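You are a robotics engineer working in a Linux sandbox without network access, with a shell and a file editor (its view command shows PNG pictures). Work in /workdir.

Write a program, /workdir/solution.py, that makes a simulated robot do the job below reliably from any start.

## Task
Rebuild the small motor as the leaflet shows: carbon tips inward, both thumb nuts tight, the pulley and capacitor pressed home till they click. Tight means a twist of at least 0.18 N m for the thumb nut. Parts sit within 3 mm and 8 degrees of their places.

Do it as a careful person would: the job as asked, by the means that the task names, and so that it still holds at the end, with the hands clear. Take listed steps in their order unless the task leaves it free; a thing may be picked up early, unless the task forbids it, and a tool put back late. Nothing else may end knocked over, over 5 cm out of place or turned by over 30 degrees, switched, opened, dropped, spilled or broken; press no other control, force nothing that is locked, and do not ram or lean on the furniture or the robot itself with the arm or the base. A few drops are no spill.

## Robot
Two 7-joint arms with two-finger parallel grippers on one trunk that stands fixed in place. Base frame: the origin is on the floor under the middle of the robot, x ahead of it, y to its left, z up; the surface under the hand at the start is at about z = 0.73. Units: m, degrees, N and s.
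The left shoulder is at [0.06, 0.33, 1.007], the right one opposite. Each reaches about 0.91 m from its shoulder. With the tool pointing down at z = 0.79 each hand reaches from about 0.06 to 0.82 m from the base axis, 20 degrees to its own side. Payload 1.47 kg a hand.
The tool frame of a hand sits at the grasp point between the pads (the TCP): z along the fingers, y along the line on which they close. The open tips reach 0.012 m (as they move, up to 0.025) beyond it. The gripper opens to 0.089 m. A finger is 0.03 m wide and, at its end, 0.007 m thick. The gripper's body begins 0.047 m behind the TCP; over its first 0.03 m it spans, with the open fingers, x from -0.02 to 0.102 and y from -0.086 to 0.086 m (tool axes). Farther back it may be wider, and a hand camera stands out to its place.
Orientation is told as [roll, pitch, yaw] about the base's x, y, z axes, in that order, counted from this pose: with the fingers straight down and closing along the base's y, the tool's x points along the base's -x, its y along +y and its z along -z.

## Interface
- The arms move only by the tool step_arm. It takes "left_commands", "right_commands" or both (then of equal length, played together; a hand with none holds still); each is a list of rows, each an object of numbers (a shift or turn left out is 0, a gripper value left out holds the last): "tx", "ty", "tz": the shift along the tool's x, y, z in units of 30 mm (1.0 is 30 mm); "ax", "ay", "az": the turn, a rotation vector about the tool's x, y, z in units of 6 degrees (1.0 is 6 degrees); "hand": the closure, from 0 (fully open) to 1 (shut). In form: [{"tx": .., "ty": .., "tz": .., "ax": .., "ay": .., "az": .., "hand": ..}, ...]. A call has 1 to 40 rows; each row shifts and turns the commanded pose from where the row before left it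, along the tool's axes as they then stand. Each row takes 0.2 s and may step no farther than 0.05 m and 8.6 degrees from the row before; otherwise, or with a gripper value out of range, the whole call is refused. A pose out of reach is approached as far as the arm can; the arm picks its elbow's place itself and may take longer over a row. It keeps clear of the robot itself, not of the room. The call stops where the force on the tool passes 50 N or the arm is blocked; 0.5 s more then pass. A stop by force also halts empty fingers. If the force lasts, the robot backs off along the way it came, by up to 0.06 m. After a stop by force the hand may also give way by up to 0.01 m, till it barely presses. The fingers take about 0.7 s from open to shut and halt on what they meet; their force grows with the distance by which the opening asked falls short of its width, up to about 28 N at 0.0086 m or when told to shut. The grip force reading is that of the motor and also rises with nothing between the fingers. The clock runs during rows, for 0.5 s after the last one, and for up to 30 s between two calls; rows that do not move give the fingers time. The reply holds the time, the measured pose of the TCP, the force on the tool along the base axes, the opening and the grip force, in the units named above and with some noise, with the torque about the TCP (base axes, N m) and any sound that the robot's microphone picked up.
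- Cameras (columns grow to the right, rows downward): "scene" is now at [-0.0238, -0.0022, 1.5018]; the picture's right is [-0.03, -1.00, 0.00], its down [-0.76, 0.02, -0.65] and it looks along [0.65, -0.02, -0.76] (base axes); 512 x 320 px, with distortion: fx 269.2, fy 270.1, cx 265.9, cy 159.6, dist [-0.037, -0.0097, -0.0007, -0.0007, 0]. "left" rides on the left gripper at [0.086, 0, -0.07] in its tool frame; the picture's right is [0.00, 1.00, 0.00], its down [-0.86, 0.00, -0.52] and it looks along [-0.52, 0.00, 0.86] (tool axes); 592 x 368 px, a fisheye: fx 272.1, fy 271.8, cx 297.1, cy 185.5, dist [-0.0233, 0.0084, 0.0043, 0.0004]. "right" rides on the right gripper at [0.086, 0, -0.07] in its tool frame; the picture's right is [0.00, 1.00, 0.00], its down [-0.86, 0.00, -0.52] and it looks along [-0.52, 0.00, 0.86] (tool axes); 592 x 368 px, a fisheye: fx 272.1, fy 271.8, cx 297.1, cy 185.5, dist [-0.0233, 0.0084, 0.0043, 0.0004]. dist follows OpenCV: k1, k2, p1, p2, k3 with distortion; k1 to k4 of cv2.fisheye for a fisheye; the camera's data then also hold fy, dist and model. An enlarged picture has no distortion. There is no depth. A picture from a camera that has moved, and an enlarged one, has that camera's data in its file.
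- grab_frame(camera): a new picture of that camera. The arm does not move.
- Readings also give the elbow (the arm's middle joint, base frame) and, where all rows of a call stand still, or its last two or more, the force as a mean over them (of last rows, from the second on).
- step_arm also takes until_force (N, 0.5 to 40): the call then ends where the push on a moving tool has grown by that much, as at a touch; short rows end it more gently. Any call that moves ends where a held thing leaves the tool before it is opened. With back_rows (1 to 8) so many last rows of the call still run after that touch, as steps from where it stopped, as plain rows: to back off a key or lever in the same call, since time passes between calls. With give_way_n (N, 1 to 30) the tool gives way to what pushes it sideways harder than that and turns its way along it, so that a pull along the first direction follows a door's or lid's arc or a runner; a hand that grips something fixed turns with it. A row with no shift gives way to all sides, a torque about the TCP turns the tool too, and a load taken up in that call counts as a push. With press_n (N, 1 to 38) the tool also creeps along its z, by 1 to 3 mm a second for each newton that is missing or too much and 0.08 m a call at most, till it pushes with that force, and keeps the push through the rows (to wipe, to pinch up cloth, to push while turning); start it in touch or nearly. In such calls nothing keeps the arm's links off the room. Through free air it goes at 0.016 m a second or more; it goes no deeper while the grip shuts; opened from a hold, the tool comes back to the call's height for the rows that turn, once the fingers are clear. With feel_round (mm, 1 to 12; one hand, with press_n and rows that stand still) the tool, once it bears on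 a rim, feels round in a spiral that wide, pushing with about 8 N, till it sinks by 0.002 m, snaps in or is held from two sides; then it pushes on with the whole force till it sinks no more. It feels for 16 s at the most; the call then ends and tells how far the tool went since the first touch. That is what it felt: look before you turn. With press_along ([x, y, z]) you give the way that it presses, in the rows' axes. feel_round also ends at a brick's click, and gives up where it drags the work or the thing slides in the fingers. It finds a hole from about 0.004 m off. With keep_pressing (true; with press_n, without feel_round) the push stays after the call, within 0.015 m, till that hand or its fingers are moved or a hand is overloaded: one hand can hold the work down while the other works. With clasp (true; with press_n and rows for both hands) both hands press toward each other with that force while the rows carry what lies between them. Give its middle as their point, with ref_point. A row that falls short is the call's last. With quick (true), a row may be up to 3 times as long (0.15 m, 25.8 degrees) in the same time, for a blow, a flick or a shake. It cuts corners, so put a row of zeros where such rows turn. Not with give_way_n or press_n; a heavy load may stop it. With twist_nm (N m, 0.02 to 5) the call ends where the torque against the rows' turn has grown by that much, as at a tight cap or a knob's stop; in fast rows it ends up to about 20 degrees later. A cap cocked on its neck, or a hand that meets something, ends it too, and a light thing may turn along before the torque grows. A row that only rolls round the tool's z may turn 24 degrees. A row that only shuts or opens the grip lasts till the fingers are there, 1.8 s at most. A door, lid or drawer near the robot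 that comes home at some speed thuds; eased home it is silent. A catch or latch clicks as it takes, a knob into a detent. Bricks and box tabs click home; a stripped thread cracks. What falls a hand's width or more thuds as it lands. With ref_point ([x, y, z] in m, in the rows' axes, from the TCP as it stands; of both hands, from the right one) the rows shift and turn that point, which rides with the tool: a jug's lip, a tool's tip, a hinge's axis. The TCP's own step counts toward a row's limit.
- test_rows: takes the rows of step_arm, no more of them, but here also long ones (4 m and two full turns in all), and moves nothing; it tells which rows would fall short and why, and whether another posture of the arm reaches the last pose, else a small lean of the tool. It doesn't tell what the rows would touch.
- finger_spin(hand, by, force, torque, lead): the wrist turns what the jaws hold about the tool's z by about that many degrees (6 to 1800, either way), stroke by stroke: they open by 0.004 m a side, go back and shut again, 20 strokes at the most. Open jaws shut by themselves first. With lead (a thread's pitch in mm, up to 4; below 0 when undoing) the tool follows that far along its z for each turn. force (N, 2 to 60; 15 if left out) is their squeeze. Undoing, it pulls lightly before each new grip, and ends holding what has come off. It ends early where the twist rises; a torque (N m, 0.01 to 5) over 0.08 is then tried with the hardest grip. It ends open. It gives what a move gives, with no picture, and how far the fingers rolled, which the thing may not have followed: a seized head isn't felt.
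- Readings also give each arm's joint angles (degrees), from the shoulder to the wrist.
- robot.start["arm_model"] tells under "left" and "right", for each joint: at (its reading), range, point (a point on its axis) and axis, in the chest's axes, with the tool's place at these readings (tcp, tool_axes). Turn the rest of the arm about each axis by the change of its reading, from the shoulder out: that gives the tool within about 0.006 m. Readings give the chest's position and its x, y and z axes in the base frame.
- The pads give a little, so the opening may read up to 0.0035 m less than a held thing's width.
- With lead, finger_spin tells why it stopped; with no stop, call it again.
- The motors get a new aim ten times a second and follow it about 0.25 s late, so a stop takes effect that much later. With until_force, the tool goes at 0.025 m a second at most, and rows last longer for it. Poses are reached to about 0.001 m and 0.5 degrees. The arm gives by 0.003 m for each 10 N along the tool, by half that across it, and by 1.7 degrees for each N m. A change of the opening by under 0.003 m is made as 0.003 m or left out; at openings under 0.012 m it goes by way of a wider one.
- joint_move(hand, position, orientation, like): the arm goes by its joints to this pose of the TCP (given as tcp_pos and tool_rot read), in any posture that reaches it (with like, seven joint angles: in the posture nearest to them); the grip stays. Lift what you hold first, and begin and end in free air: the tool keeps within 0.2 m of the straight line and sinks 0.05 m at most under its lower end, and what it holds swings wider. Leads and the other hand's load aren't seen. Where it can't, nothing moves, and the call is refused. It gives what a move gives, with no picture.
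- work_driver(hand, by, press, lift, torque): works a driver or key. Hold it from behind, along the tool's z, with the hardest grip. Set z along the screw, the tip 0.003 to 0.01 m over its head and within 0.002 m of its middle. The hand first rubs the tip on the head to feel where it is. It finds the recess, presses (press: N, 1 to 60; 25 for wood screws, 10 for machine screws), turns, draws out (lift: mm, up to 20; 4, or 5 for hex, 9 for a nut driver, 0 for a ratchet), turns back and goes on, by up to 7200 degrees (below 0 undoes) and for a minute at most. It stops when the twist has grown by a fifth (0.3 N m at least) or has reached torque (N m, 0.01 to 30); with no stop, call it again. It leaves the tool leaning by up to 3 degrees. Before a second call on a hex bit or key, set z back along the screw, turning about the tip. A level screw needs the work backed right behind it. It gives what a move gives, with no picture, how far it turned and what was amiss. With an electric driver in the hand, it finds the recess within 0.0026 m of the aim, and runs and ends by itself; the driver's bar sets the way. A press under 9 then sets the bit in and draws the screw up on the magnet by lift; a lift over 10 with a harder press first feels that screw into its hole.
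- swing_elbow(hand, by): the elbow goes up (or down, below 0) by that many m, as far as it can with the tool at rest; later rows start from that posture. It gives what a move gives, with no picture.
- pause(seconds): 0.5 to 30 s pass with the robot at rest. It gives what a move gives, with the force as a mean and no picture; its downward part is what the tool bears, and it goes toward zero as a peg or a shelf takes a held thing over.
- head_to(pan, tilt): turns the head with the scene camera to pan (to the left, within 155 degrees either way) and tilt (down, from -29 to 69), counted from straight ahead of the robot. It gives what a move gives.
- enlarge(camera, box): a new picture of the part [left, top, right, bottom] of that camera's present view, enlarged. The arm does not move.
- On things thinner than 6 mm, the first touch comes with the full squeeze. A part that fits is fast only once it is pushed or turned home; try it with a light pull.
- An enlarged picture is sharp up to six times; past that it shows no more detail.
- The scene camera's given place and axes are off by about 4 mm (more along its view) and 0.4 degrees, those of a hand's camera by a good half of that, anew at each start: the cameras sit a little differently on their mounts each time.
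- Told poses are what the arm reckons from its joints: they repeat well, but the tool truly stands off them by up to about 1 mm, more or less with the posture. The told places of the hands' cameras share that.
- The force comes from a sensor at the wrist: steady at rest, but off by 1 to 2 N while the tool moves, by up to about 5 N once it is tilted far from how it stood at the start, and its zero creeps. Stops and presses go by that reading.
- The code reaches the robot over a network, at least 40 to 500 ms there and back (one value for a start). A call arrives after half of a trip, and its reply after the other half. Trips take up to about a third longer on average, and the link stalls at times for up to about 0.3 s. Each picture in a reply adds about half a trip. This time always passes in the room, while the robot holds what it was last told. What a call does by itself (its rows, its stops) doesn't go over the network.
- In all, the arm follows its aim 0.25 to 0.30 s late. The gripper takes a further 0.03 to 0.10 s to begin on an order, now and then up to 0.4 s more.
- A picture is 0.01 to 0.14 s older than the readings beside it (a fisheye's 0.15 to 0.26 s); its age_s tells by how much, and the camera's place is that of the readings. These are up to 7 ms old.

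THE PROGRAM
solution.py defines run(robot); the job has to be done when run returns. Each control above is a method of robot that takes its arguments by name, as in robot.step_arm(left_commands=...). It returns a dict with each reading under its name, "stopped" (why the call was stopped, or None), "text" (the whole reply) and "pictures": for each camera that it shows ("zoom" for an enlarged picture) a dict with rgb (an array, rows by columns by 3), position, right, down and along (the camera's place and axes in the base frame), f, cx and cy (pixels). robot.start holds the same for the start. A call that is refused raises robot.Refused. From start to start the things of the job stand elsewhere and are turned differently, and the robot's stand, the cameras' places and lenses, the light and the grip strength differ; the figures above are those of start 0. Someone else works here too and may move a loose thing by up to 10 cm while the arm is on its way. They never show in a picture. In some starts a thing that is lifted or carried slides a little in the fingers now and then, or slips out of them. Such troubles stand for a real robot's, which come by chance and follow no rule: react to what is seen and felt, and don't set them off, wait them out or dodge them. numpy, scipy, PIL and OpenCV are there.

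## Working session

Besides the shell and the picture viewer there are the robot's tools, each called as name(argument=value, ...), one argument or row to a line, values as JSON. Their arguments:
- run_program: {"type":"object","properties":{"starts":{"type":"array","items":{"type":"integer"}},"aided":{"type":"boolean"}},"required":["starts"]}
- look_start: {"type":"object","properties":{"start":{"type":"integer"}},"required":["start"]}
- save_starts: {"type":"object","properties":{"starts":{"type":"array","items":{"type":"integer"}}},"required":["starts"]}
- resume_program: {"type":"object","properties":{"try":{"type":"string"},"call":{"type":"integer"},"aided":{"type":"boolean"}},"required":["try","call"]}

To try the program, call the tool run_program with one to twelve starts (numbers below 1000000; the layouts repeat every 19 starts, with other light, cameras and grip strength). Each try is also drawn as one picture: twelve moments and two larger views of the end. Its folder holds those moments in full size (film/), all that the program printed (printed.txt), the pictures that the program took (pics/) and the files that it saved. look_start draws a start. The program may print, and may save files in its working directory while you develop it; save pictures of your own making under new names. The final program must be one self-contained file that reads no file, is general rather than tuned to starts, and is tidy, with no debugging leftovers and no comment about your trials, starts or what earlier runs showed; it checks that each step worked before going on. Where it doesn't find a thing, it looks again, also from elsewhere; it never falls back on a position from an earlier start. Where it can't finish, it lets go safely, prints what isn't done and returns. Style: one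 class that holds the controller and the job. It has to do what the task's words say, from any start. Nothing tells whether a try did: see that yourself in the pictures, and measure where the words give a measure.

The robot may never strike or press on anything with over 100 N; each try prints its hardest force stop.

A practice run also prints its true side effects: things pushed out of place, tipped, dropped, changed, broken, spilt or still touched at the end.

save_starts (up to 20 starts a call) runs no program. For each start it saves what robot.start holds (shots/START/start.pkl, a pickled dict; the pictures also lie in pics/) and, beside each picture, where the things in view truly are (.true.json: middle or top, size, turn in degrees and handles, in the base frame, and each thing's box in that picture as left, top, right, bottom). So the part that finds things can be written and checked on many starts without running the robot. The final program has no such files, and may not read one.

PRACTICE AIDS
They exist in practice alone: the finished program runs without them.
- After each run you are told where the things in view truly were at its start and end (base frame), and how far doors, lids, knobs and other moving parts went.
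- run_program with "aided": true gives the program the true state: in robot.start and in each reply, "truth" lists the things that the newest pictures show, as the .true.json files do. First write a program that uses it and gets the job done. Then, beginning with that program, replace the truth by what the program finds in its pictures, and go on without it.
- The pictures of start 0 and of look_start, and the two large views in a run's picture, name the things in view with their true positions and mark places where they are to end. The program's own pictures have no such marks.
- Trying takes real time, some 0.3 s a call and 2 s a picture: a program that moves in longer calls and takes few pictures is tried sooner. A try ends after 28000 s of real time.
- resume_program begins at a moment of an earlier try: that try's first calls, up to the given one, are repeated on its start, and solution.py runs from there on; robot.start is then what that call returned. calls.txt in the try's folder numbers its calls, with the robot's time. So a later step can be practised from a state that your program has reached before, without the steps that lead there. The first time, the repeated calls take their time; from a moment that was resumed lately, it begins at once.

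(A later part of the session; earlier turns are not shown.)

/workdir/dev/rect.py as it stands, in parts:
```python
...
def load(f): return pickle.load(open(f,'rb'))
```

```bash
cd /workdir/dev && cat z_dev.py mk.py off.py ds.py dims2.py dv.py tru.py; cat /tmp/e1.py
```

```text
# ======== dev only
import pickle, time, traceback, sys, base64, zlib
_LOG = open("log.txt", "w")
_N = [0, 0.0, 0]
def L(*a):
    _LOG.write("[%d %.0f] " % (_N[0], _N[1]) + " ".join(str(np.round(x, 2)) if isinstance(x, (np.ndarray, float, np.floating)) else str(x) for x in a) + "\n"); _LOG.flush()
np.set_printoptions(suppress=True, linewidth=200)
def _pd(T):
    return "%s z%s yaw%.1f" % (np.round(T[:3, 3], 1), np.round(T[:3, 2], 3), np.degrees(np.arctan2(T[1, 0], T[0, 0])))
def _slim(o):
    if isinstance(o, SimpleNamespace):
        if hasattr(o, "planes"): return ("SHAPE", [k for k, v in SHAPES.items() if v is o][0])
        return SimpleNamespace(**{k: (v.astype(np.uint8) if k == "rgb" else {} if k == "cache" else _slim(v)) for k, v in vars(o).items()})
    if isinstance(o, dict): return {k: _slim(v) for k, v in o.items()}
    if isinstance(o, list): return [_slim(v) for v in o]
    return o
def _fat(o):
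    if isinstance(o, tuple) and len(o) == 2 and isinstance(o[0], str) and o[0] == "SHAPE": return SHAPES[o[1]]
    if isinstance(o, SimpleNamespace): return SimpleNamespace(**{k: v.astype(np.float32) if k == "rgb" else _fat(v) for k, v in vars(o).items()})
    if isinstance(o, dict): return {k: _fat(v) for k, v in o.items()}
    if isinstance(o, list): return [_fat(v) for v in o]
    return o
def _state(b): return _slim({k: v for k, v in vars(b).items() if k != "robot"})
_call = MotorBuilder.call
def call(self, control, **a):
    r = _call(self, control, **a); _N[0] += 1; _N[1] = r.get("t", _N[1])
    if r.get("truth"): pickle.dump(r["truth"], open("truth%d.pkl" % _N[0], "wb"))
    if control == "enlarge": return r
    h = a.get("hand") or ("left" if "left_commands" in a else "right" if "right_commands" in a else None)
    arm = self.arms.get(h); extra = {k: v for k, v in a.items() if "commands" not in k and k != "hand"}
    snd = [l for l in r["text"].split("\n") if not l.startswith(("left_", "right_", "t:", "chest", "head", "truth")) and "joints allow" not in l]
    if arm is None: L(control, extra, snd)
    else: L(" ", control[:6], h[0], len(a.get(h + "_commands", [])), extra or "", np.round(arm.tool[:3, 3], 1), "F", np.round(arm.force, 1), "M", arm.torque, "w%.1f j7 %.0f" % (arm.width, arm.roll), r["stopped"] or "", *[l for l in snd if l.strip() and l.strip() != "stopped: " + str(r["stopped"])])
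    return r
MotorBuilder.call = call
_drive = MotorBuilder.drive
def drive(self, arm, poses, **o):
    r = _drive(self, arm, poses, **o); d = difference(arm.tool, poses[-1])
    if norm(d[:3]) > 0.9 or norm(d[3:]) > 0.006: L("     off", np.round(d[:3], 1), np.round(np.degrees(d[3:]), 1))
    return r
MotorBuilder.drive = drive
_zoom = MotorBuilder.zoom
def zoom(self, camera, box, mount):
    v = _zoom(self, camera, box, mount); v.n = _N[0]
    st = _state(self); st.pop("head", None)
    pickle.dump((_slim(v), st, sys._getframe(2).f_code.co_name, camera), open("v%03d.pkl" % v.n, "wb")); L("  view", camera, np.round(box), sys._getframe(2).f_code.co_name)
    return v
MotorBuilder.zoom = zoom
_sharp = sharp_fit
def sharp_fit(shape, T, view, *a, **k):
    f = _sharp(shape, T, view, *a, **k); who = sys._getframe(1).f_code.co_name
    if who not in ("locate", "<listcomp>"):
        d = difference(f.T, T); L("    fit", who, [k for k, v in SHAPES.items() if v is shape][0], "sup%.2f sc%.2f" % (f.support, f.score), _pd(f.T), "d", np.round(d[:3], 1), np.round(np.degrees(d[3:]), 1))
    return f
def _wrap(name, after):
    f = getattr(MotorBuilder, name)
    def g(self, *a, **k):
        t0 = time.process_time(); r = f(self, *a, **k); after(self, r, time.process_time() - t0, *a); return r
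    setattr(MotorBuilder, name, g)
def _gd(o):
    t = o.tool; return "yaw%.0f lean%.0f roll%.0f c%.1f l%.1f" % (np.degrees(np.arctan2(t[1, 1], t[0, 1])) - 90, np.degrees(np.arcsin(t[2, 0])), np.degrees(np.arcsin(t[2, 1])), o.cost, o.lift)
def _md(m): return "%s %s" % (np.round(m[:3, 3], 2), np.round(rotvec(m[:3, :3]), 2))
_wrap("plan", lambda s, r, t, part, *a: r[2] is None or L("    plan", part.kind, "%.1f" % r[0], r[1].hand, "w", r[1].hold.width, np.round(r[1].hold.T[:3, 3]), _gd(r[1]), "|", _gd(r[2]), "" if getattr(r[2], "final", 0) else "STAGE"))
_wrap("note", lambda s, r, t, part, *a: L("    note", part.kind, "sc%.2f" % part.score, np.round(middle_of(part), 1), _pd(part.T)))
_wrap("calibrate_hand", lambda s, r, t, arm: L("MOUNT", arm.name, _md(arm.mount), "base", _pd(s.base.T)))
_wrap("calibrate_head", lambda s, r, t, v: L("MOUNT head", _md(s.head_mount), *[k + " " + _pd(f.T) for k, f in s.fixtures.items()]))
_wrap("find_parts", lambda s, r, t, *a: L("PARTS %.0fs" % t, *["%s %.2f %s up%.1f;" % (p.kind, p.score, np.round(middle_of(p)).astype(int), p.T[2, 2]) for p in s.loose if p.kind in a[1]]))
_fit = MotorBuilder.fit
def fit(self, place):
    k = len(self.built); L("==== STEP", k, place.kind, "call", _N[0])
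    pickle.dump((_N[0], _state(self)), open("state%02d.pkl" % k, "wb"))
    if k >= UNTIL: raise KeyboardInterrupt
    return _fit(self, place)
MotorBuilder.fit = fit
_RuntimeError = RuntimeError
class RuntimeError(_RuntimeError):
    def __init__(self, m): super().__init__(m); L("!!!! SETBACK", m); print("[%d] %s" % (_N[0], m))
def run(robot):
    b = MotorBuilder(robot)
    try:
        if STATES:
            here = np.r_[b.arms["left"].tool[:3, 3], b.arms["right"].tool[:3, 3]]
            sts = [pickle.loads(zlib.decompress(base64.b64decode(s))) for s in STATES]
            n, st = min(sts, key=lambda s: norm(here - np.r_[s[1]["arms"]["left"].tool[:3, 3], s[1]["arms"]["right"].tool[:3, 3]]))
            vars(b).update(_fat(st)); b.read(robot.start); _N[0] = n; MotorBuilder.prepare = lambda self: None
        if "experiment" in globals(): experiment(b)
        else: b.run()
    except KeyboardInterrupt: pass
    except Exception: L(traceback.format_exc()); print(traceback.format_exc()[-600:])
    pickle.dump((_N[0], _state(b)), open("state_end.pkl", "wb"))
    print("built", len(b.built), "t", _N[1], "calls", _N[0], "cpu %.0f" % time.process_time())
# usage: mk.py final | mk.py dev UNTIL [state.pkl ...] [exp.py]
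import sys,zlib,base64
D='/workdir/dev/'
head='"""Rebuilds the small motor as its leaflet shows. Lengths are in mm and angles in degrees, unless said otherwise."""\n'
s=head+'\n\n'.join(open(D+f+'.py').read() for f in 'a_geom b_shapes c_vision d_parts e_find f_plan g_job'.split())
if sys.argv[1]=='dev':
    s+=open(D+'z_dev.py').read()+'UNTIL=%s\nSTATES=%r\n'%(sys.argv[2],[base64.b64encode(zlib.compress(open(f,'rb').read())).decode() for f in sys.argv[3:] if f.endswith('.pkl')])
    for f in sys.argv[3:]:
        if f.endswith('.py'): s+=open(f).read()
compile(s,'s','exec'); open('/workdir/solution.py','w').write(s); print(len(s.split('\n')),'lines')
# offline helper: loads the dev build without running; state(), view()
import os,sys,glob,time
os.chdir('/tmp')
_D='/workdir/dev/'
for _f in 'dv a_geom b_shapes c_vision d_parts e_find f_plan g_job z_dev'.split(): exec(compile(open(_D+_f+'.py').read(),_f,'exec'),globals())
UNTIL=99
def L(*a): print(*[np.round(x,2) if isinstance(x,(np.ndarray,float)) else x for x in a])
def _b(st):
    b=MotorBuilder.__new__(MotorBuilder); vars(b).update(_fat(st)); return b
def state(run,k):
    return _b(pickle.load(open('/workdir/runs/%s/state%s.pkl'%(run,'%02d'%k if isinstance(k,int) else k),'rb'))[1])
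def view(run,n):
    v,st,who,cam=pickle.load(open('/workdir/runs/%s/v%03d.pkl'%(run,n),'rb')); v=_fat(v); b=_b(st); v.who=who; v.cam=cam
    if cam in b.arms: v.fingers=finger_planes(b.arms[cam].tool,b.arms[cam].width)
    return v,b
def views(run,who=None):
    out=[]
    for f in sorted(glob.glob('/workdir/runs/%s/v[0-9]*.pkl'%run),key=lambda f:int(os.path.basename(f)[1:-4])):
        n=int(os.path.basename(f)[1:-4])
        if who is None or pickle.load(open(f,'rb'))[2] in who: out.append(n)
    return out
# dataset of look pairs with truth from run 014
exec(open('/workdir/dev/off.py').read()); exec(open('/workdir/dev/tru.py').read())
def L(*a): pass
import re
def truths(run,n):
    out=[]
    for k in (n,n-1,n+1,31,32):
        f='/workdir/runs/%s/truth%d.pkl'%(run,k)
        if os.path.exists(f): out+=[SimpleNamespace(kind=NM.get(t['name'],t['name']),c=np.array(t['centre'])*1000,yaw=t['yaw'],tilt=t['tilt'],z=np.array(t['foot_top_z'])*1000) for t in pickle.load(open(f,'rb')) if 'centre' in t and 'tilt' in t]
    return out
def dataset():
    D=[]
    for run in sorted(os.path.basename(r) for r in glob.glob('/workdir/runs/014_*')):
        cur=None
        for l in open('/workdir/runs/%s/log.txt'%run):
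            m=re.match(r'\[(\d+) \d+\] PART (\w+) (\d+)',l)
            if m: cur=SimpleNamespace(run=run,kind=m[2],i=int(m[3]),n=[]); D.append(cur)
            m=re.match(r'\[(\d+) \d+\]   view (left|right)',l)
            if m and cur: cur.n.append(int(m[1]))
    for d in D:
        d.truth=None
        if d.n:
            v,b=view(d.run,d.n[-1]); c=middle_of(b.loose[d.i]); tr=[t for t in truths(d.run,d.n[-1]) if t.kind==d.kind and norm(t.c-c)<25]
            d.truth=tr[0] if tr else None; d.T=b.loose[d.i].T; d.score=b.loose[d.i].score
    return [d for d in D if d.n]
if not os.path.exists('/tmp/DS.pkl'): pickle.dump(dataset(),open('/tmp/DS.pkl','wb'))
DS=pickle.load(open('/tmp/DS.pkl','rb'))
def box_mid(kind,T):
    p=carry(T,SHAPES[kind].skin); return carry(T,SHAPES[kind].middle),p[:,2].min(),p[:,2].max()
def err(d,T):
    m,lo,hi=box_mid(d.kind,T); t=d.truth; tilt=angle_between(T[:3,2],Z)
    if d.kind in REVERSIBLE: tilt=min(tilt,180-tilt)
    return (m-t.c if t else np.zeros(3)),tilt,(t.tilt if t else -1)
exec(open('/workdir/dev/ds.py').read())
import ast
SRC=open('/workdir/dev/d_parts.py').read()
def param_fn(kind):
    fn=[n for n in ast.parse(SRC).body if isinstance(n,ast.FunctionDef) and n.name==kind+'_features'][0]
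    vals=[]
    class Tr(ast.NodeTransformer):
        def visit_Call(s,n):
            if getattr(n.func,'id','') in ('range','turn','circle_points','patch','product'): return n
            return s.generic_visit(n)
        def visit_keyword(s,n): return n if n.arg=='n' else s.generic_visit(n)
        def visit_Subscript(s,n): return n
        def visit_Constant(s,n):
            if isinstance(n.value,(int,float)) and n.value not in (0,1):
                if n.value not in vals: vals.append(n.value)
                return ast.parse('_P[%d]'%vals.index(n.value),mode='eval').body
            return n
    fn=Tr().visit(fn); fn.name='_f'; fn.args.args=[ast.arg('_P')]; g=dict(globals()); exec(compile(ast.fix_missing_locations(ast.Module([fn],[])),'x','exec'),g)
    return g['_f'],np.array(vals,float)
def edges_only(fs):
    of=lambda k:[f[1:] for f in fs if f[0]==k]
    return SimpleNamespace(edges=np.vstack([e[0] for e in of('edge')]),tangents=np.vstack([e[1] for e in of('edge')]),flanks=[f[0] for f in of('flank')])
def second(kind,T,v,spread=18):
    sh=SHAPES[kind]; st=match_templates(sh,v,carry(T,sh.middle),carry(T,sh.skin)[:,2].min(),spread,[T[:3,:3]],1)
    return sharp_fit(sh,st[0],v,belief(6,2.5),reaches=(2.5,2,1.2,0.7,0.45)) if st else None
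def instances(kind):
    sh=SHAPES[kind]; out=[]; C=pose(sh.middle)
    for d in DS:
        if d.kind!=kind or len(d.n)<2 or d.score<0.85: continue
        (v1,b),(v2,b2)=view(d.run,d.n[0]),view(d.run,d.n[1]); p=b2.loose[d.i]; v1,v2=b2.seeing(v1,p),b2.seeing(v2,p)
        f1=second(kind,d.T,v1,10); f2=second(kind,f1.T,v2)
        if not f2 or f2.support<0.5: continue
        I1=loosened(trusted(sh,f1,v1,0.03),np.linalg.inv(belief(0.6,0.5))); M,_=merged(f2.T@C,trusted(sh,f2,v2,0.012),pose(carry(f1.T,sh.middle),f2.T[:3,:3]),I1)
        out.append(SimpleNamespace(d=d,v=v2,v1=v1,T=f2.T,m1=carry(f1.T,sh.middle),stereo=M@inverse(C),f1=f1,f2=f2))
    return out
def fit_dims(kind,I,fixed=(),sig=0.35):
    fn,P0=param_fn(kind); P=P0.copy(); n=len(P); mid=SHAPES[kind].middle
    for reach in (0.9,0.7,0.5,0.45,0.4,0.4):
        sh=build(fn(P),step=8); alt=[edges_only(fn(P+1e-4*e)) for e in np.eye(n)]
        w0=np.array([1e4 if any(abs(p-f)<1e-6 for f in fixed) else sig**-2 for p in P0]); H=np.diag(w0); g=w0*(P0-P); back=[]
        for x in I:
            v,T=x.v,x.T; p,t,s=seen_edges(sh,T,v); eye=carry(inverse(T),v.T[:3,3]); w=carry(T,p[s]); uv,d=project(v,w)
            nr=image_normals(v,w,t[s]@T[:3,:3].T)[0]; width=max(2.2,reach*v.f/np.median(d))
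            r,st=find_edges(v,uv,nr,width); Jp=pixel_rates(v,w,nr,T[:3,3]); Jd=np.zeros((len(r),n))
            for j,a in enumerate(alt):
                q=outline(a,eye)[0]
                if len(q)==len(p): Jd[:,j]=np.sum(Jp[:,:3]*(((q-p)[s]/1e-4)@T[:3,:3].T),1)
            wt=st/(1+(r/(0.4*width))**2)**2/(0.3*width)**2*min(1,60/len(r))
            A=Jp.T@(Jp*wt[:,None]); B=Jp.T@(Jd*wt[:,None]); ga=Jp.T@(wt*r)
            m=carry(T,mid); lev=np.c_[np.eye(3),np.cross(np.eye(3),T[:3,:3]@mid).T]
            W=np.linalg.inv(sight_spread(x.v1,x.m1,0.6,0.1)); A+=lev.T@W@lev; ga+=lev.T@W@(x.m1-m)
            tr=x.d.truth
            if tr and kind not in ('holder','rotor'): A+=lev.T@lev/0.7**2; ga+=lev.T@(tr.c+0.25*Z-m)/0.7**2
            flat=levelled(sh.__class__(**{**vars(SHAPES[kind]),'radius':12}),T) if not tr or tr.tilt%90==0 else T
            Wr=np.diag(np.radians([0.4,0.4,5] if flat is not T else [4,4,5])**-2.); A[3:,3:]+=Wr; ga[3:]+=Wr@difference(flat,T)[3:]
            Ai=np.linalg.inv(A); H+=Jd.T@(Jd*wt[:,None])-B.T@Ai@B; g+=Jd.T@(wt*r)-B.T@Ai@ga; back.append((Ai,ga,B))
        dP=np.linalg.solve(H,g); P+=dP
        for x,(Ai,ga,B) in zip(I,back): x.T=nudged(x.T,Ai@(ga-B@dP))
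    sd=np.sqrt(np.diag(np.linalg.inv(H)))
    return ' '.join('%g>%.2f'%(a,b) for a,b,s in zip(P0,P,sd) if s<0.3 and abs(a-b)>0.005)
def report(kind,I):
    sh=SHAPES[kind]; dep=[(carry(x.f2.T,sh.middle)-carry(x.stereo,sh.middle))@unit(x.m1-x.v.T[:3,3]) for x in I]; e=np.array([err(x.d,x.stereo)[0] for x in I if x.d.truth]).reshape(-1,3)
    return '%s n%d sup %.2f mono-stereo %.1f+-%.1f'%(kind,len(I),np.mean([x.f2.support for x in I]),np.mean(dep),np.std(dep))+(' err %s +- %s'%(e.mean(0).round(1),e.std(0).round(1)) if len(e) else '')
if __name__=='__main__' and len(sys.argv)>1:
    FIX=dict(bearing=(0.1,8.9),sleeve=(),washer=(0.05,1.95),stator=(),rotor=())
    for k in sys.argv[1:]:
        I=instances(k); print(report(k,I)); print('    ',fit_dims(k,I,FIX.get(k,())),flush=True)
import pickle,sys,inspect,time,glob,os,json
def ld(*fs):
    g=globals()
    for f in fs: exec(compile(open('/workdir/dev/'+f+'.py').read(),f,'exec'),g)
def V(f,mount=None):
    p=pickle.load(open(f if f.endswith('.pkl') else '/workdir/runs/'+f+'.pkl','rb')); v=read_view(p) if mount is None else read_view(p,mount); v.pic=p; return v
def draw(v,items,crop=None,size=None,pad=1.15):
    im=(255*(v.rgb/255)**0.8).astype('u1')[:,:,::-1].copy()
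    k=1.0;o=np.zeros(2)
    if crop is not None:
        sh,T=items[crop][:2]; c,d=project(v,carry(T,sh.middle)); r=sh.radius*pad*v.f/d
        size=size or 400; k=size/(2*r); o=c-r
        im=cv2.warpAffine(im,np.array([[k,0,-k*o[0]],[0,k,-k*o[1]]]),(size,size),flags=cv2.INTER_CUBIC)
    for it in items:
        sh,T=it[:2]
        p,t,s=seen_edges(sh,T,v); uv=(project(v,carry(T,p[s]))[0]-o)*k
        for a in uv: cv2.circle(im,(int(a[0]*16),int(a[1]*16)),int(16*(1 if crop is not None else 0.5)),it[2] if len(it)>2 else (255,0,255),-1,cv2.LINE_AA,4)
    return im
def sheet(ims,cols,out='/tmp/m.png',labels=None):
    h=max(i.shape[0] for i in ims); w=max(i.shape[1] for i in ims); M=np.zeros((-(-len(ims)//cols)*h,cols*w,3),'u1')
    for k,i in enumerate(ims):
        y,x=k//cols*h,k%cols*w; M[y:y+i.shape[0],x:x+i.shape[1]]=i
        if labels: cv2.putText(M,str(labels[k]),(x+3,y+12),0,0.42,(0,255,255),1)
    cv2.imwrite(out,M)
NM={'ball bearing':'bearing','brush plate':'plate','brush holder':'holder','spacer sleeve':'sleeve','small stator':'stator','wound rotor':'rotor','cooling fan':'fan','bearing bracket':'bracket','washer':'washer','thumb nut':'nut'}
def truth(s):
    seen={}
    for c in ['scene','left','right']:
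        for t in json.load(open(f'/workdir/shots/{s%19}/pics/000_{c}.true.json'))['things']:
            seen[(t['name'],tuple(t['centre']))]=t
    return [SimpleNamespace(kind=NM[t['name']],c=np.array(t['centre'])*1000+0.25*Z,yaw=t['yaw'],tilt=t['tilt'],h=t['size'][2]*1000) for t in seen.values()]
def zooms(s):
    d='004' if s<12 else '009'
    return [V('%s_start%d/z%s'%(d,s,c)) for c in 'LCR']
def wide(s):
    p=pickle.load(open('/workdir/runs/%s_start%d/s0.pkl'%('004' if s<12 else '009',s),'rb')); p=dict(p)
    K=np.array([[p['f'],0,p['cx']],[0,p['fy'],p['cy']],[0,0,1]]); K2=np.array([[p['f'],0,255.5],[0,p['f'],159.5],[0,0,1]])
    m=cv2.initUndistortRectifyMap(K,np.array(p['dist']),None,K2,(512,320),cv2.CV_32FC1); p['rgb']=cv2.remap(p['rgb'],*m,cv2.INTER_CUBIC); p['cx'],p['cy']=255.5,159.5
    return read_view(p)
def experiment(b):
    b.prepare()
    pickle.dump((_N[0], _state(b)), open("state00.pkl", "wb"))
    jobs=[]
    for part in b.loose:
        place=[p for p in LEAFLET if p.kind==part.kind][-1]
        jobs.append((part,place,b.plan(part,place)[1]))
    jobs.sort(key=lambda j:(j[2].hand,j[0].T[0,3]))
    for part,place,take in jobs:
        try:
            arm=b.arms[take.hand]; L("PART",part.kind,b.loose.index(part) if 0 else [i for i,p in enumerate(b.loose) if p is part][0])
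            b.inspect(arm,part,posture(arm.shoulder,take.tool)[2])
            try:
                t2=b.plan(part,place,take)[1]
                if t2.hand==take.hand: take=t2
            except _RuntimeError: pass
            arm.opening=getattr(take,'opening',50)
            top = carry(part.T, part.shape.skin)[:, 2].max()
            b.travel(arm, shifted(take.tool, max(40, top + 45 - take.tool[2, 3]) * Z))
            b.look(arm, middle_of(part) + at_height(circle_points(part.shape.radius+12, n=8), 0))
        except _RuntimeError as e: pass
```

View /tmp/m.png

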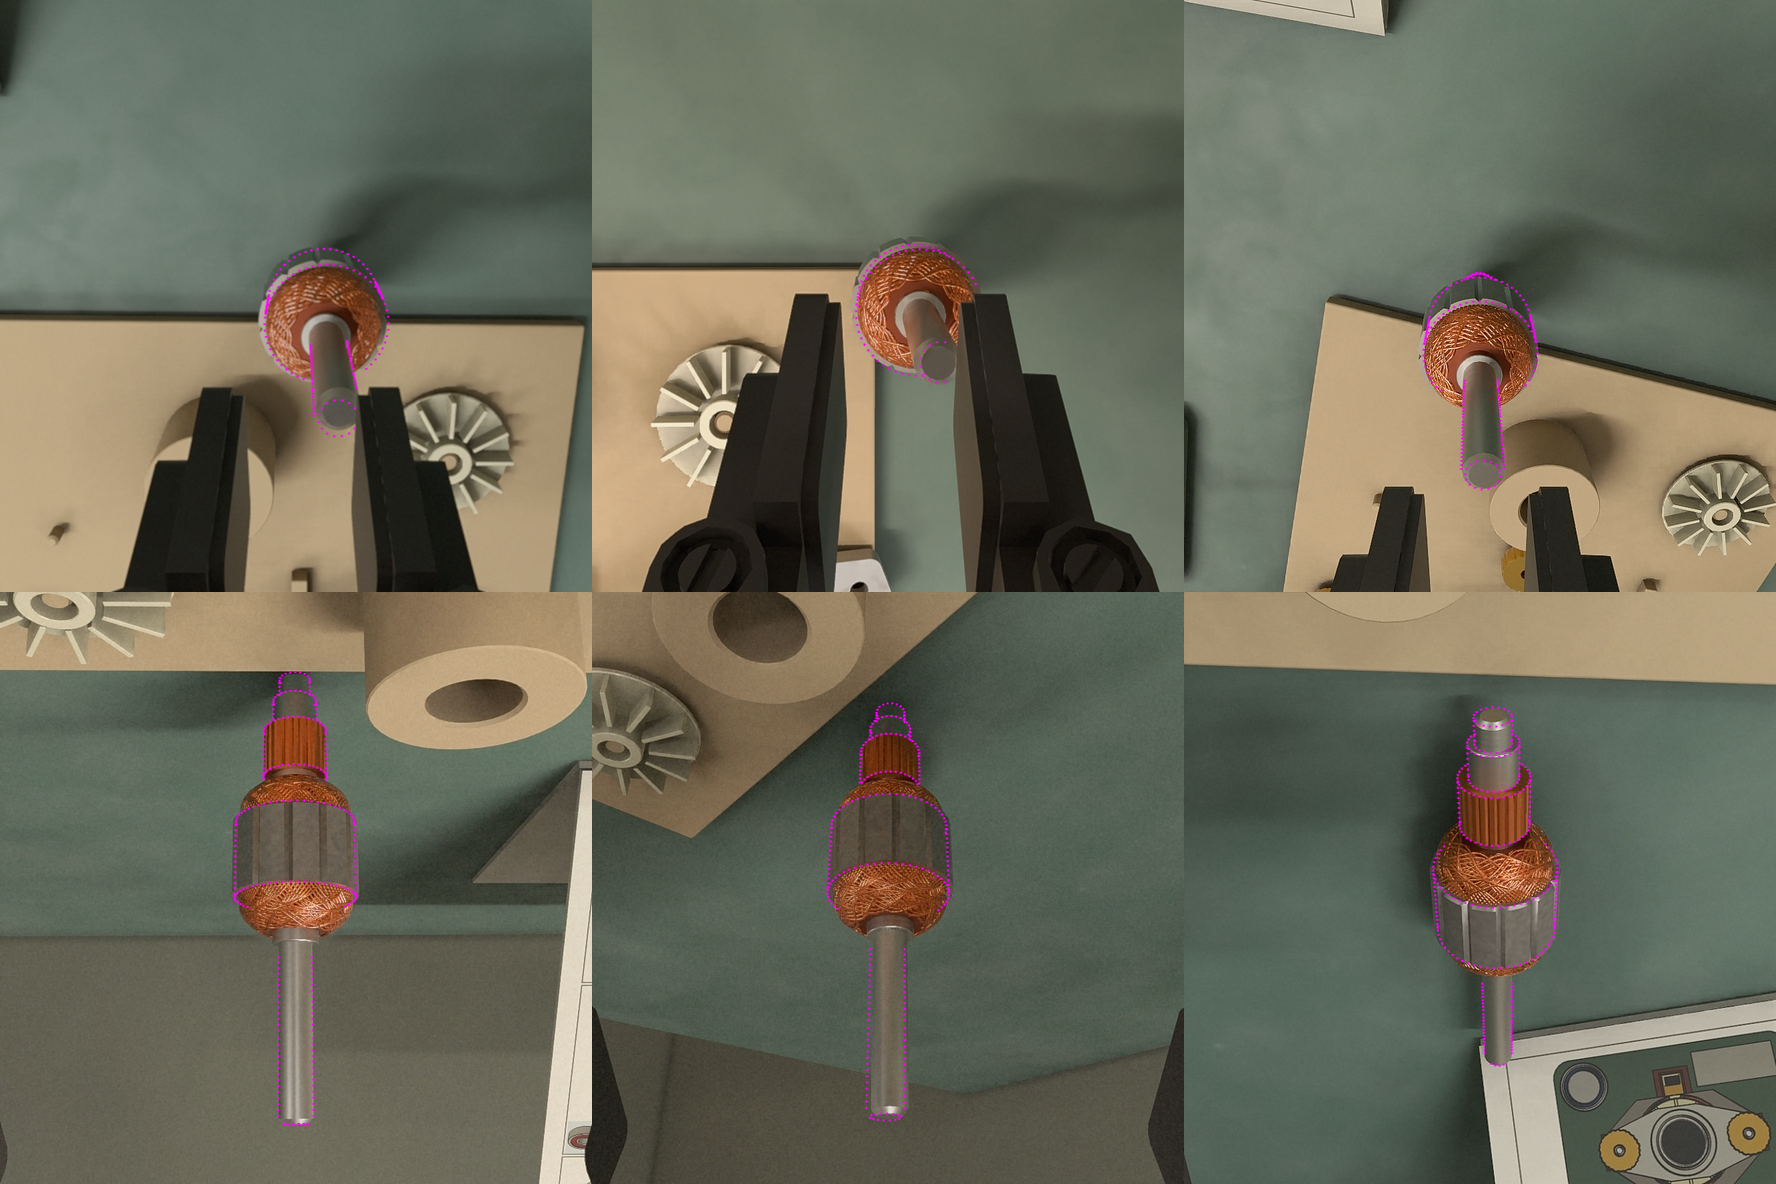

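View /workdir/start0/pics/000_scene.png

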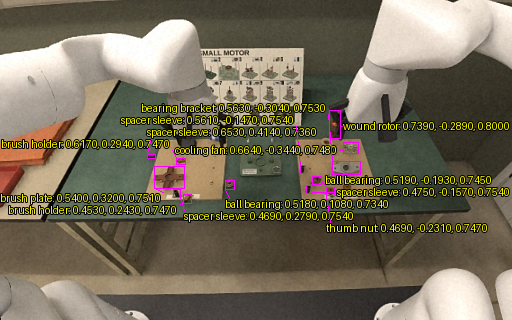

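```bash
cd /workdir && python - <<'E'
import json,glob
S={}
for f in glob.glob('shots/*/pics/*.true.json'):
    for t in json.load(open(f))['things']:
        if t['tilt']==0: S.setdefault(t['name'],set()).add(tuple(t['size']))
for k,v in S.items(): print(k,sorted(v)[:6])
print(json.load(open('shots/0/pics/000_scene.true.json')).keys()); print(json.load(open('shots/0/pics/000_scene.true.json'))['things'][0])
E
cat runs/011_start0/log.txt | tail -30; cat runs/013_start0/log.txt | tail -40
```

```text
ball bearing [(0.03, 0.03, 0.009)]
brush plate [(0.1, 0.092, 0.009)]
brush holder [(0.012, 0.03, 0.017)]
spacer sleeve [(0.014, 0.014, 0.03)]
wound rotor [(0.039, 0.039, 0.141)]
cooling fan [(0.054, 0.054, 0.011)]
washer [(0.02, 0.02, 0.002)]
thumb nut [(0.026, 0.025, 0.016)]
small stator [(0.096, 0.058, 0.046)]
bearing bracket [(0.102, 0.044, 0.013)]
dict_keys(['time_s', 'things'])
{'name': 'ball bearing', 'centre': [0.518, 0.108, 0.734], 'size': [0.03, 0.03, 0.009], 'yaw': -177.0, 'tilt': 0, 'foot_top_z': [0.73, 0.739], 'box': [225, 180, 234, 189]}
[30 94]   view scene [178.  99. 354. 209.] prepare
[31 94]   view scene [279.  99. 455. 209.] prepare
[31 94]     fit calibrate_head base sup0.82 sc1.10 [607.9  -0.9 746.8] z[ 0.008 -0.004  1.   ] yaw-90.1 d [-4.4 -1.7  4.7] [ 0.2  0.4 -0.1]
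[31 94]     fit calibrate_head left board sup0.88 sc1.17 [598.8 259.3 741.1] z[0.002 0.001 1.   ] yaw-90.2 d [-2.4 -2.1  1.9] [-0.1  0.1 -0. ]
[31 94]     fit calibrate_head right board sup0.93 sc1.25 [ 583.1 -267.7  741.6] z[ 0.003 -0.002  1.   ] yaw-91.2 d [-3.5 -0.   2.3] [ 0.1  0.2 -0.1]
[31 94] MOUNT head [-0.52  6.06 -1.4 ] [ 0.08 -0.03 -0.05] left board [594.1 260.5 739.1] z[ 0. -0.  1.] yaw-90.1 right board [ 579.2 -266.8  739.3] z[0.    0.001 1.   ] yaw-91.2 base [604.2   0.1 743.8] z[0.002 0.    1.   ] yaw-90.1 leaflet [824.5  46.7 730. ] z[-0.079 -0.997  0.   ] yaw-4.5
[31 94] PARTS 32s sleeve 1.14 [ 561 -147  754] up1.0; sleeve 1.12 [ 474 -157  754] up1.0; sleeve 1.10 [469 280 754] up1.0; plate 1.09 [546 324 744] up1.0; bearing 1.06 [517 109 734] up1.0; nut 1.03 [ 481 -290  747] up1.0; fan 1.03 [ 667 -346  744] up1.0; bracket 1.02 [ 566 -305  746] up-1.0; nut 1.01 [ 467 -231  747] up1.0; sleeve 1.00 [653 415 736] up0.0; pulley 1.00 [ 455 -435  745] up-0.0; washer 0.96 [ 533 -244  740] up1.0; stator 0.95 [729 294 753] up1.0; washer 0.93 [ 532 -294  740] up1.0; capacitor 0.89 [728 175 752] up0.1; rotor 0.88 [ 738 -290  800] up1.0; holder 0.87 [616 295 747] up1.0; bearing 0.83 [ 521 -194  744] up1.0; holder 0.82 [453 244 747] up1.0;
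[31 94] ==== STEP 0 bearing call 31
[31 94] !!!! SETBACK no way shows to take the bearing
[31 94] Traceback (most recent call last):
  File "solution.py", line 1648, in run
    else: b.run()
          ~~~~~^^
  File "solution.py", line 1555, in run
    self.fit(place)
    ~~~~~~~~^^^^^^^
  File "solution.py", line 1634, in fit
    return _fit(self, place)
  File "solution.py", line 1548, in fit
    part = min(parts, key=lambda part: self.plan(part, place)[0] - 3 * part.score)
  File "solution.py", line 1548, in <lambda>
    part = min(parts, key=lambda part: self.plan(part, place)[0] - 3 * part.score)
                                       ~~~~~~~~~^^^^^^^^^^^^^
  File "solution.py", line 1619, in g
    t0 = time.process_time(); r = f(self, *a, **k); after(self, r, time.process_time() - t0, *a); return r
                                  ~^^^^^^^^^^^^^^^
  File "solution.py", line 1436, in plan
    raise RuntimeError(f"no way shows to take the {part.kind}")
<run_path>.RuntimeError: no way shows to take the bearing

[31 0]     plan bearing 6.9 left w 30 [ 8.  0. 31.] yaw-240 lean42 roll-1 c0.6 l0.0 | yaw-180 lean45 roll0 c2.6 l2.7 
[31 0]     plan bearing 7.0 right w 30 [ 8.  0. 31.] yaw-103 lean45 roll0 c0.7 l0.0 | yaw-180 lean45 roll0 c2.6 l2.7 
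[32 101]   step_a r 22  [411.5  92.9 920.8] F [ 0.1  0.1 -0.1] M [-0.01  0.01  0.01] w88.8 j7 65 
[33 101]   view right [324. 126. 445. 247.] inspect
[33 101]     note bearing sc1.31 [522.2 107.7 738.8] [523.6 107.9 734.5] z[-0.318 -0.027  0.948] yaw-0.1
[33 101]     plan bearing 9.4 left w 30 [ 8.  0. 31.] yaw-204 lean60 roll-9 c3.1 l0.0 | yaw-180 lean45 roll0 c2.6 l2.7 
[34 107]   step_a r 20  [ 328.5 -580.  1010.6] F [0.1 0.  0.1] M [ 0.    0.   -0.01] w88.8 j7 -10 
[34 107]      off [-1.5  0.   0.6] [ 0.  -0.1  0.1]
[35 113]   step_a l 23  [507.1 110.1 794. ] F [-0.8 -0.1 -0.8] M [-0.01 -0.14  0.04] w39.2 j7 16 
[35 113]      off [ 0.  -0.3 -2.5] [-0.1 -0.  -0.1]
[36 113]   view left [255. 221. 355. 321.] pick
[36 113]     fit pick bearing sup0.32 sc0.84 [524.2 108.3 731.9] z[-0.49  -0.04   0.871] yaw-0.5 d [ 0.6  0.5 -2.6] [  0.8 -10.8  -0. ]
[36 113]     note bearing sc0.84 [521.8 108.  739.6] [523.5 108.1 735.4] z[-0.379 -0.017  0.925] yaw-4.9
[36 113]     plan bearing 7.9 left w 30 [ 8.  0. 31.] yaw-206 lean62 roll-11 c1.6 l0.0 | yaw-180 lean45 roll0 c2.6 l2.7 
[37 115]   step_a l 1  [505.3 110.9 794.5] F [-0.4 -0.4 -1. ] M [-0.01 -0.15  0.06] w39.2 j7 15 
[38 117]   step_a l 9 {'until_force': 6} [505.9 110.7 759.8] F [-0.4 -0.2 -0.8] M [-0.01 -0.12  0.04] w39.2 j7 17 
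[38 117]      off [ 0.5 -0.5 -1.5] [ 0.2  0.1 -0.1]
[39 119]   step_a l 1  [505.8 111.1 760.1] F [-0.5 -0.5 -0.9] M [ 0.   -0.14  0.09] w20.4 j7 17 
[39 119]      off [ 0.4 -0.1 -1.2] [ 0.1  0.1 -0. ]
[40 120]   step_a l 1  [505.8 110.9 760.2] F [-0.4 -0.6 -0.8] M [ 0.01 -0.11  0.09] w39.2 j7 17 
[40 120]      off [ 0.4 -0.3 -1.1] [ 0.1  0.1 -0. ]
[41 121]   step_a l 1  [505.  110.5 800.1] F [-1.  -0.3 -0.8] M [ 0.   -0.15  0.08] w39.2 j7 14 
[41 121]      off [-0.4 -0.7 -1.2] [ 0.1  0.1 -0. ]
[41 121] !!!! SETBACK the fingers did not close on the bearing
[41 121] Traceback (most recent call last):
  File "solution.py", line 1655, in run
    else: b.run()
          ~~~~~^^
  File "solution.py", line 1562, in run
    self.fit(place)
    ~~~~~~~~^^^^^^^
  File "solution.py", line 1641, in fit
    return _fit(self, place)
  File "solution.py", line 1556, in fit
    arm, leave = self.pick(part, place)
                 ~~~~~~~~~^^^^^^^^^^^^^
  File "solution.py", line 1483, in pick
    raise RuntimeError(f"the fingers did not close on the {part.kind}")
<run_path>.RuntimeError: the fingers did not close on the bearing
```

```bash
cd /workdir && ls runs/002* runs/003* runs/005_start0 runs/009_start0 | head -120; cat dev/mont.py
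```

```text
runs/002_start1:
pics

runs/003_start0:
calls.txt
film
film.png
l0.pkl
l0.png
pics
printed.txt
s0.pkl
s0.png
solution.py
z_base.pkl
z_base.png
z_l0.pkl
z_l0.png
z_l1.pkl
z_l1.png
z_l2.pkl
z_l2.png
z_l3.pkl
z_l3.png
z_l4.pkl
z_l4.png
z_leaf.pkl
z_leaf.png
z_tl.pkl
z_tl.png
z_tr.pkl
z_tr.png

runs/005_start0:
b_front.pkl
b_front.png
b_front2.pkl
b_front2.png
b_side.pkl
b_side.png
b_top.pkl
b_top.png
bear_o.pkl
bear_o.png
bear_top.pkl
bear_top.png
brk_o.pkl
brk_o.png
brk_top.pkl
brk_top.png
calls.txt
cap_o.pkl
cap_o.png
cap_top.pkl
cap_top.png
fan_o.pkl
fan_o.png
fan_top.pkl
fan_top.png
film
film.png
hold_o1.pkl
hold_o1.png
hold_o2.pkl
hold_o2.png
hold_top.pkl
hold_top.png
nut_o.pkl
nut_o.png
nut_top.pkl
nut_top.png
pics
plate_obl.pkl
plate_obl.png
plate_top.pkl
plate_top.png
printed.txt
pul_o.pkl
pul_o.png
pul_top.pkl
pul_top.png
rot_o.pkl
rot_o.png
rot_o2.pkl
rot_o2.png
slv_o.pkl
slv_o.png
slv_top.pkl
slv_top.png
solution.py
stat_o1.pkl
stat_o1.png
stat_o2.pkl
stat_o2.png
stat_top.pkl
stat_top.png
wash_o.pkl
wash_o.png
wash_top.pkl
wash_top.png

runs/009_start0:
base0.pkl
base0.png
base1.pkl
base1.png
base2.pkl
base2.png
base3.pkl
base3.png
brk0.pkl
brk0.png
calls.txt
cap0.pkl
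cap0.png
cap1.pkl
cap1.png
clip.pkl
clip.png
fan0.pkl
import sys, cv2, numpy as np
out=sys.argv[1]; cols=int(sys.argv[2]); sc=float(sys.argv[3]); fs=sys.argv[4:]
ims=[cv2.imread(f) for f in fs]
ims=[cv2.resize(i,None,fx=sc,fy=sc,interpolation=cv2.INTER_CUBIC if sc>1 else cv2.INTER_AREA) for i in ims]
h=max(i.shape[0] for i in ims); w=max(i.shape[1] for i in ims)
rows=(len(ims)+cols-1)//cols
M=np.zeros((rows*h,cols*w,3),np.uint8)
for k,i in enumerate(ims):
    y=(k//cols)*h;x=(k%cols)*w
    M[y:y+i.shape[0],x:x+i.shape[1]]=i
    cv2.putText(M,'/'.join(fs[k].split('/')[-2:])[-40:],(x+3,y+12),0,0.4,(0,255,255),1)
cv2.imwrite(out,M)
```

```bash
cd /workdir && python dev/mont.py /tmp/m.png 3 1 runs/003_start0/z_l[0-4].png runs/009_start0/base1.png && echo ok
```

```text
ok
```

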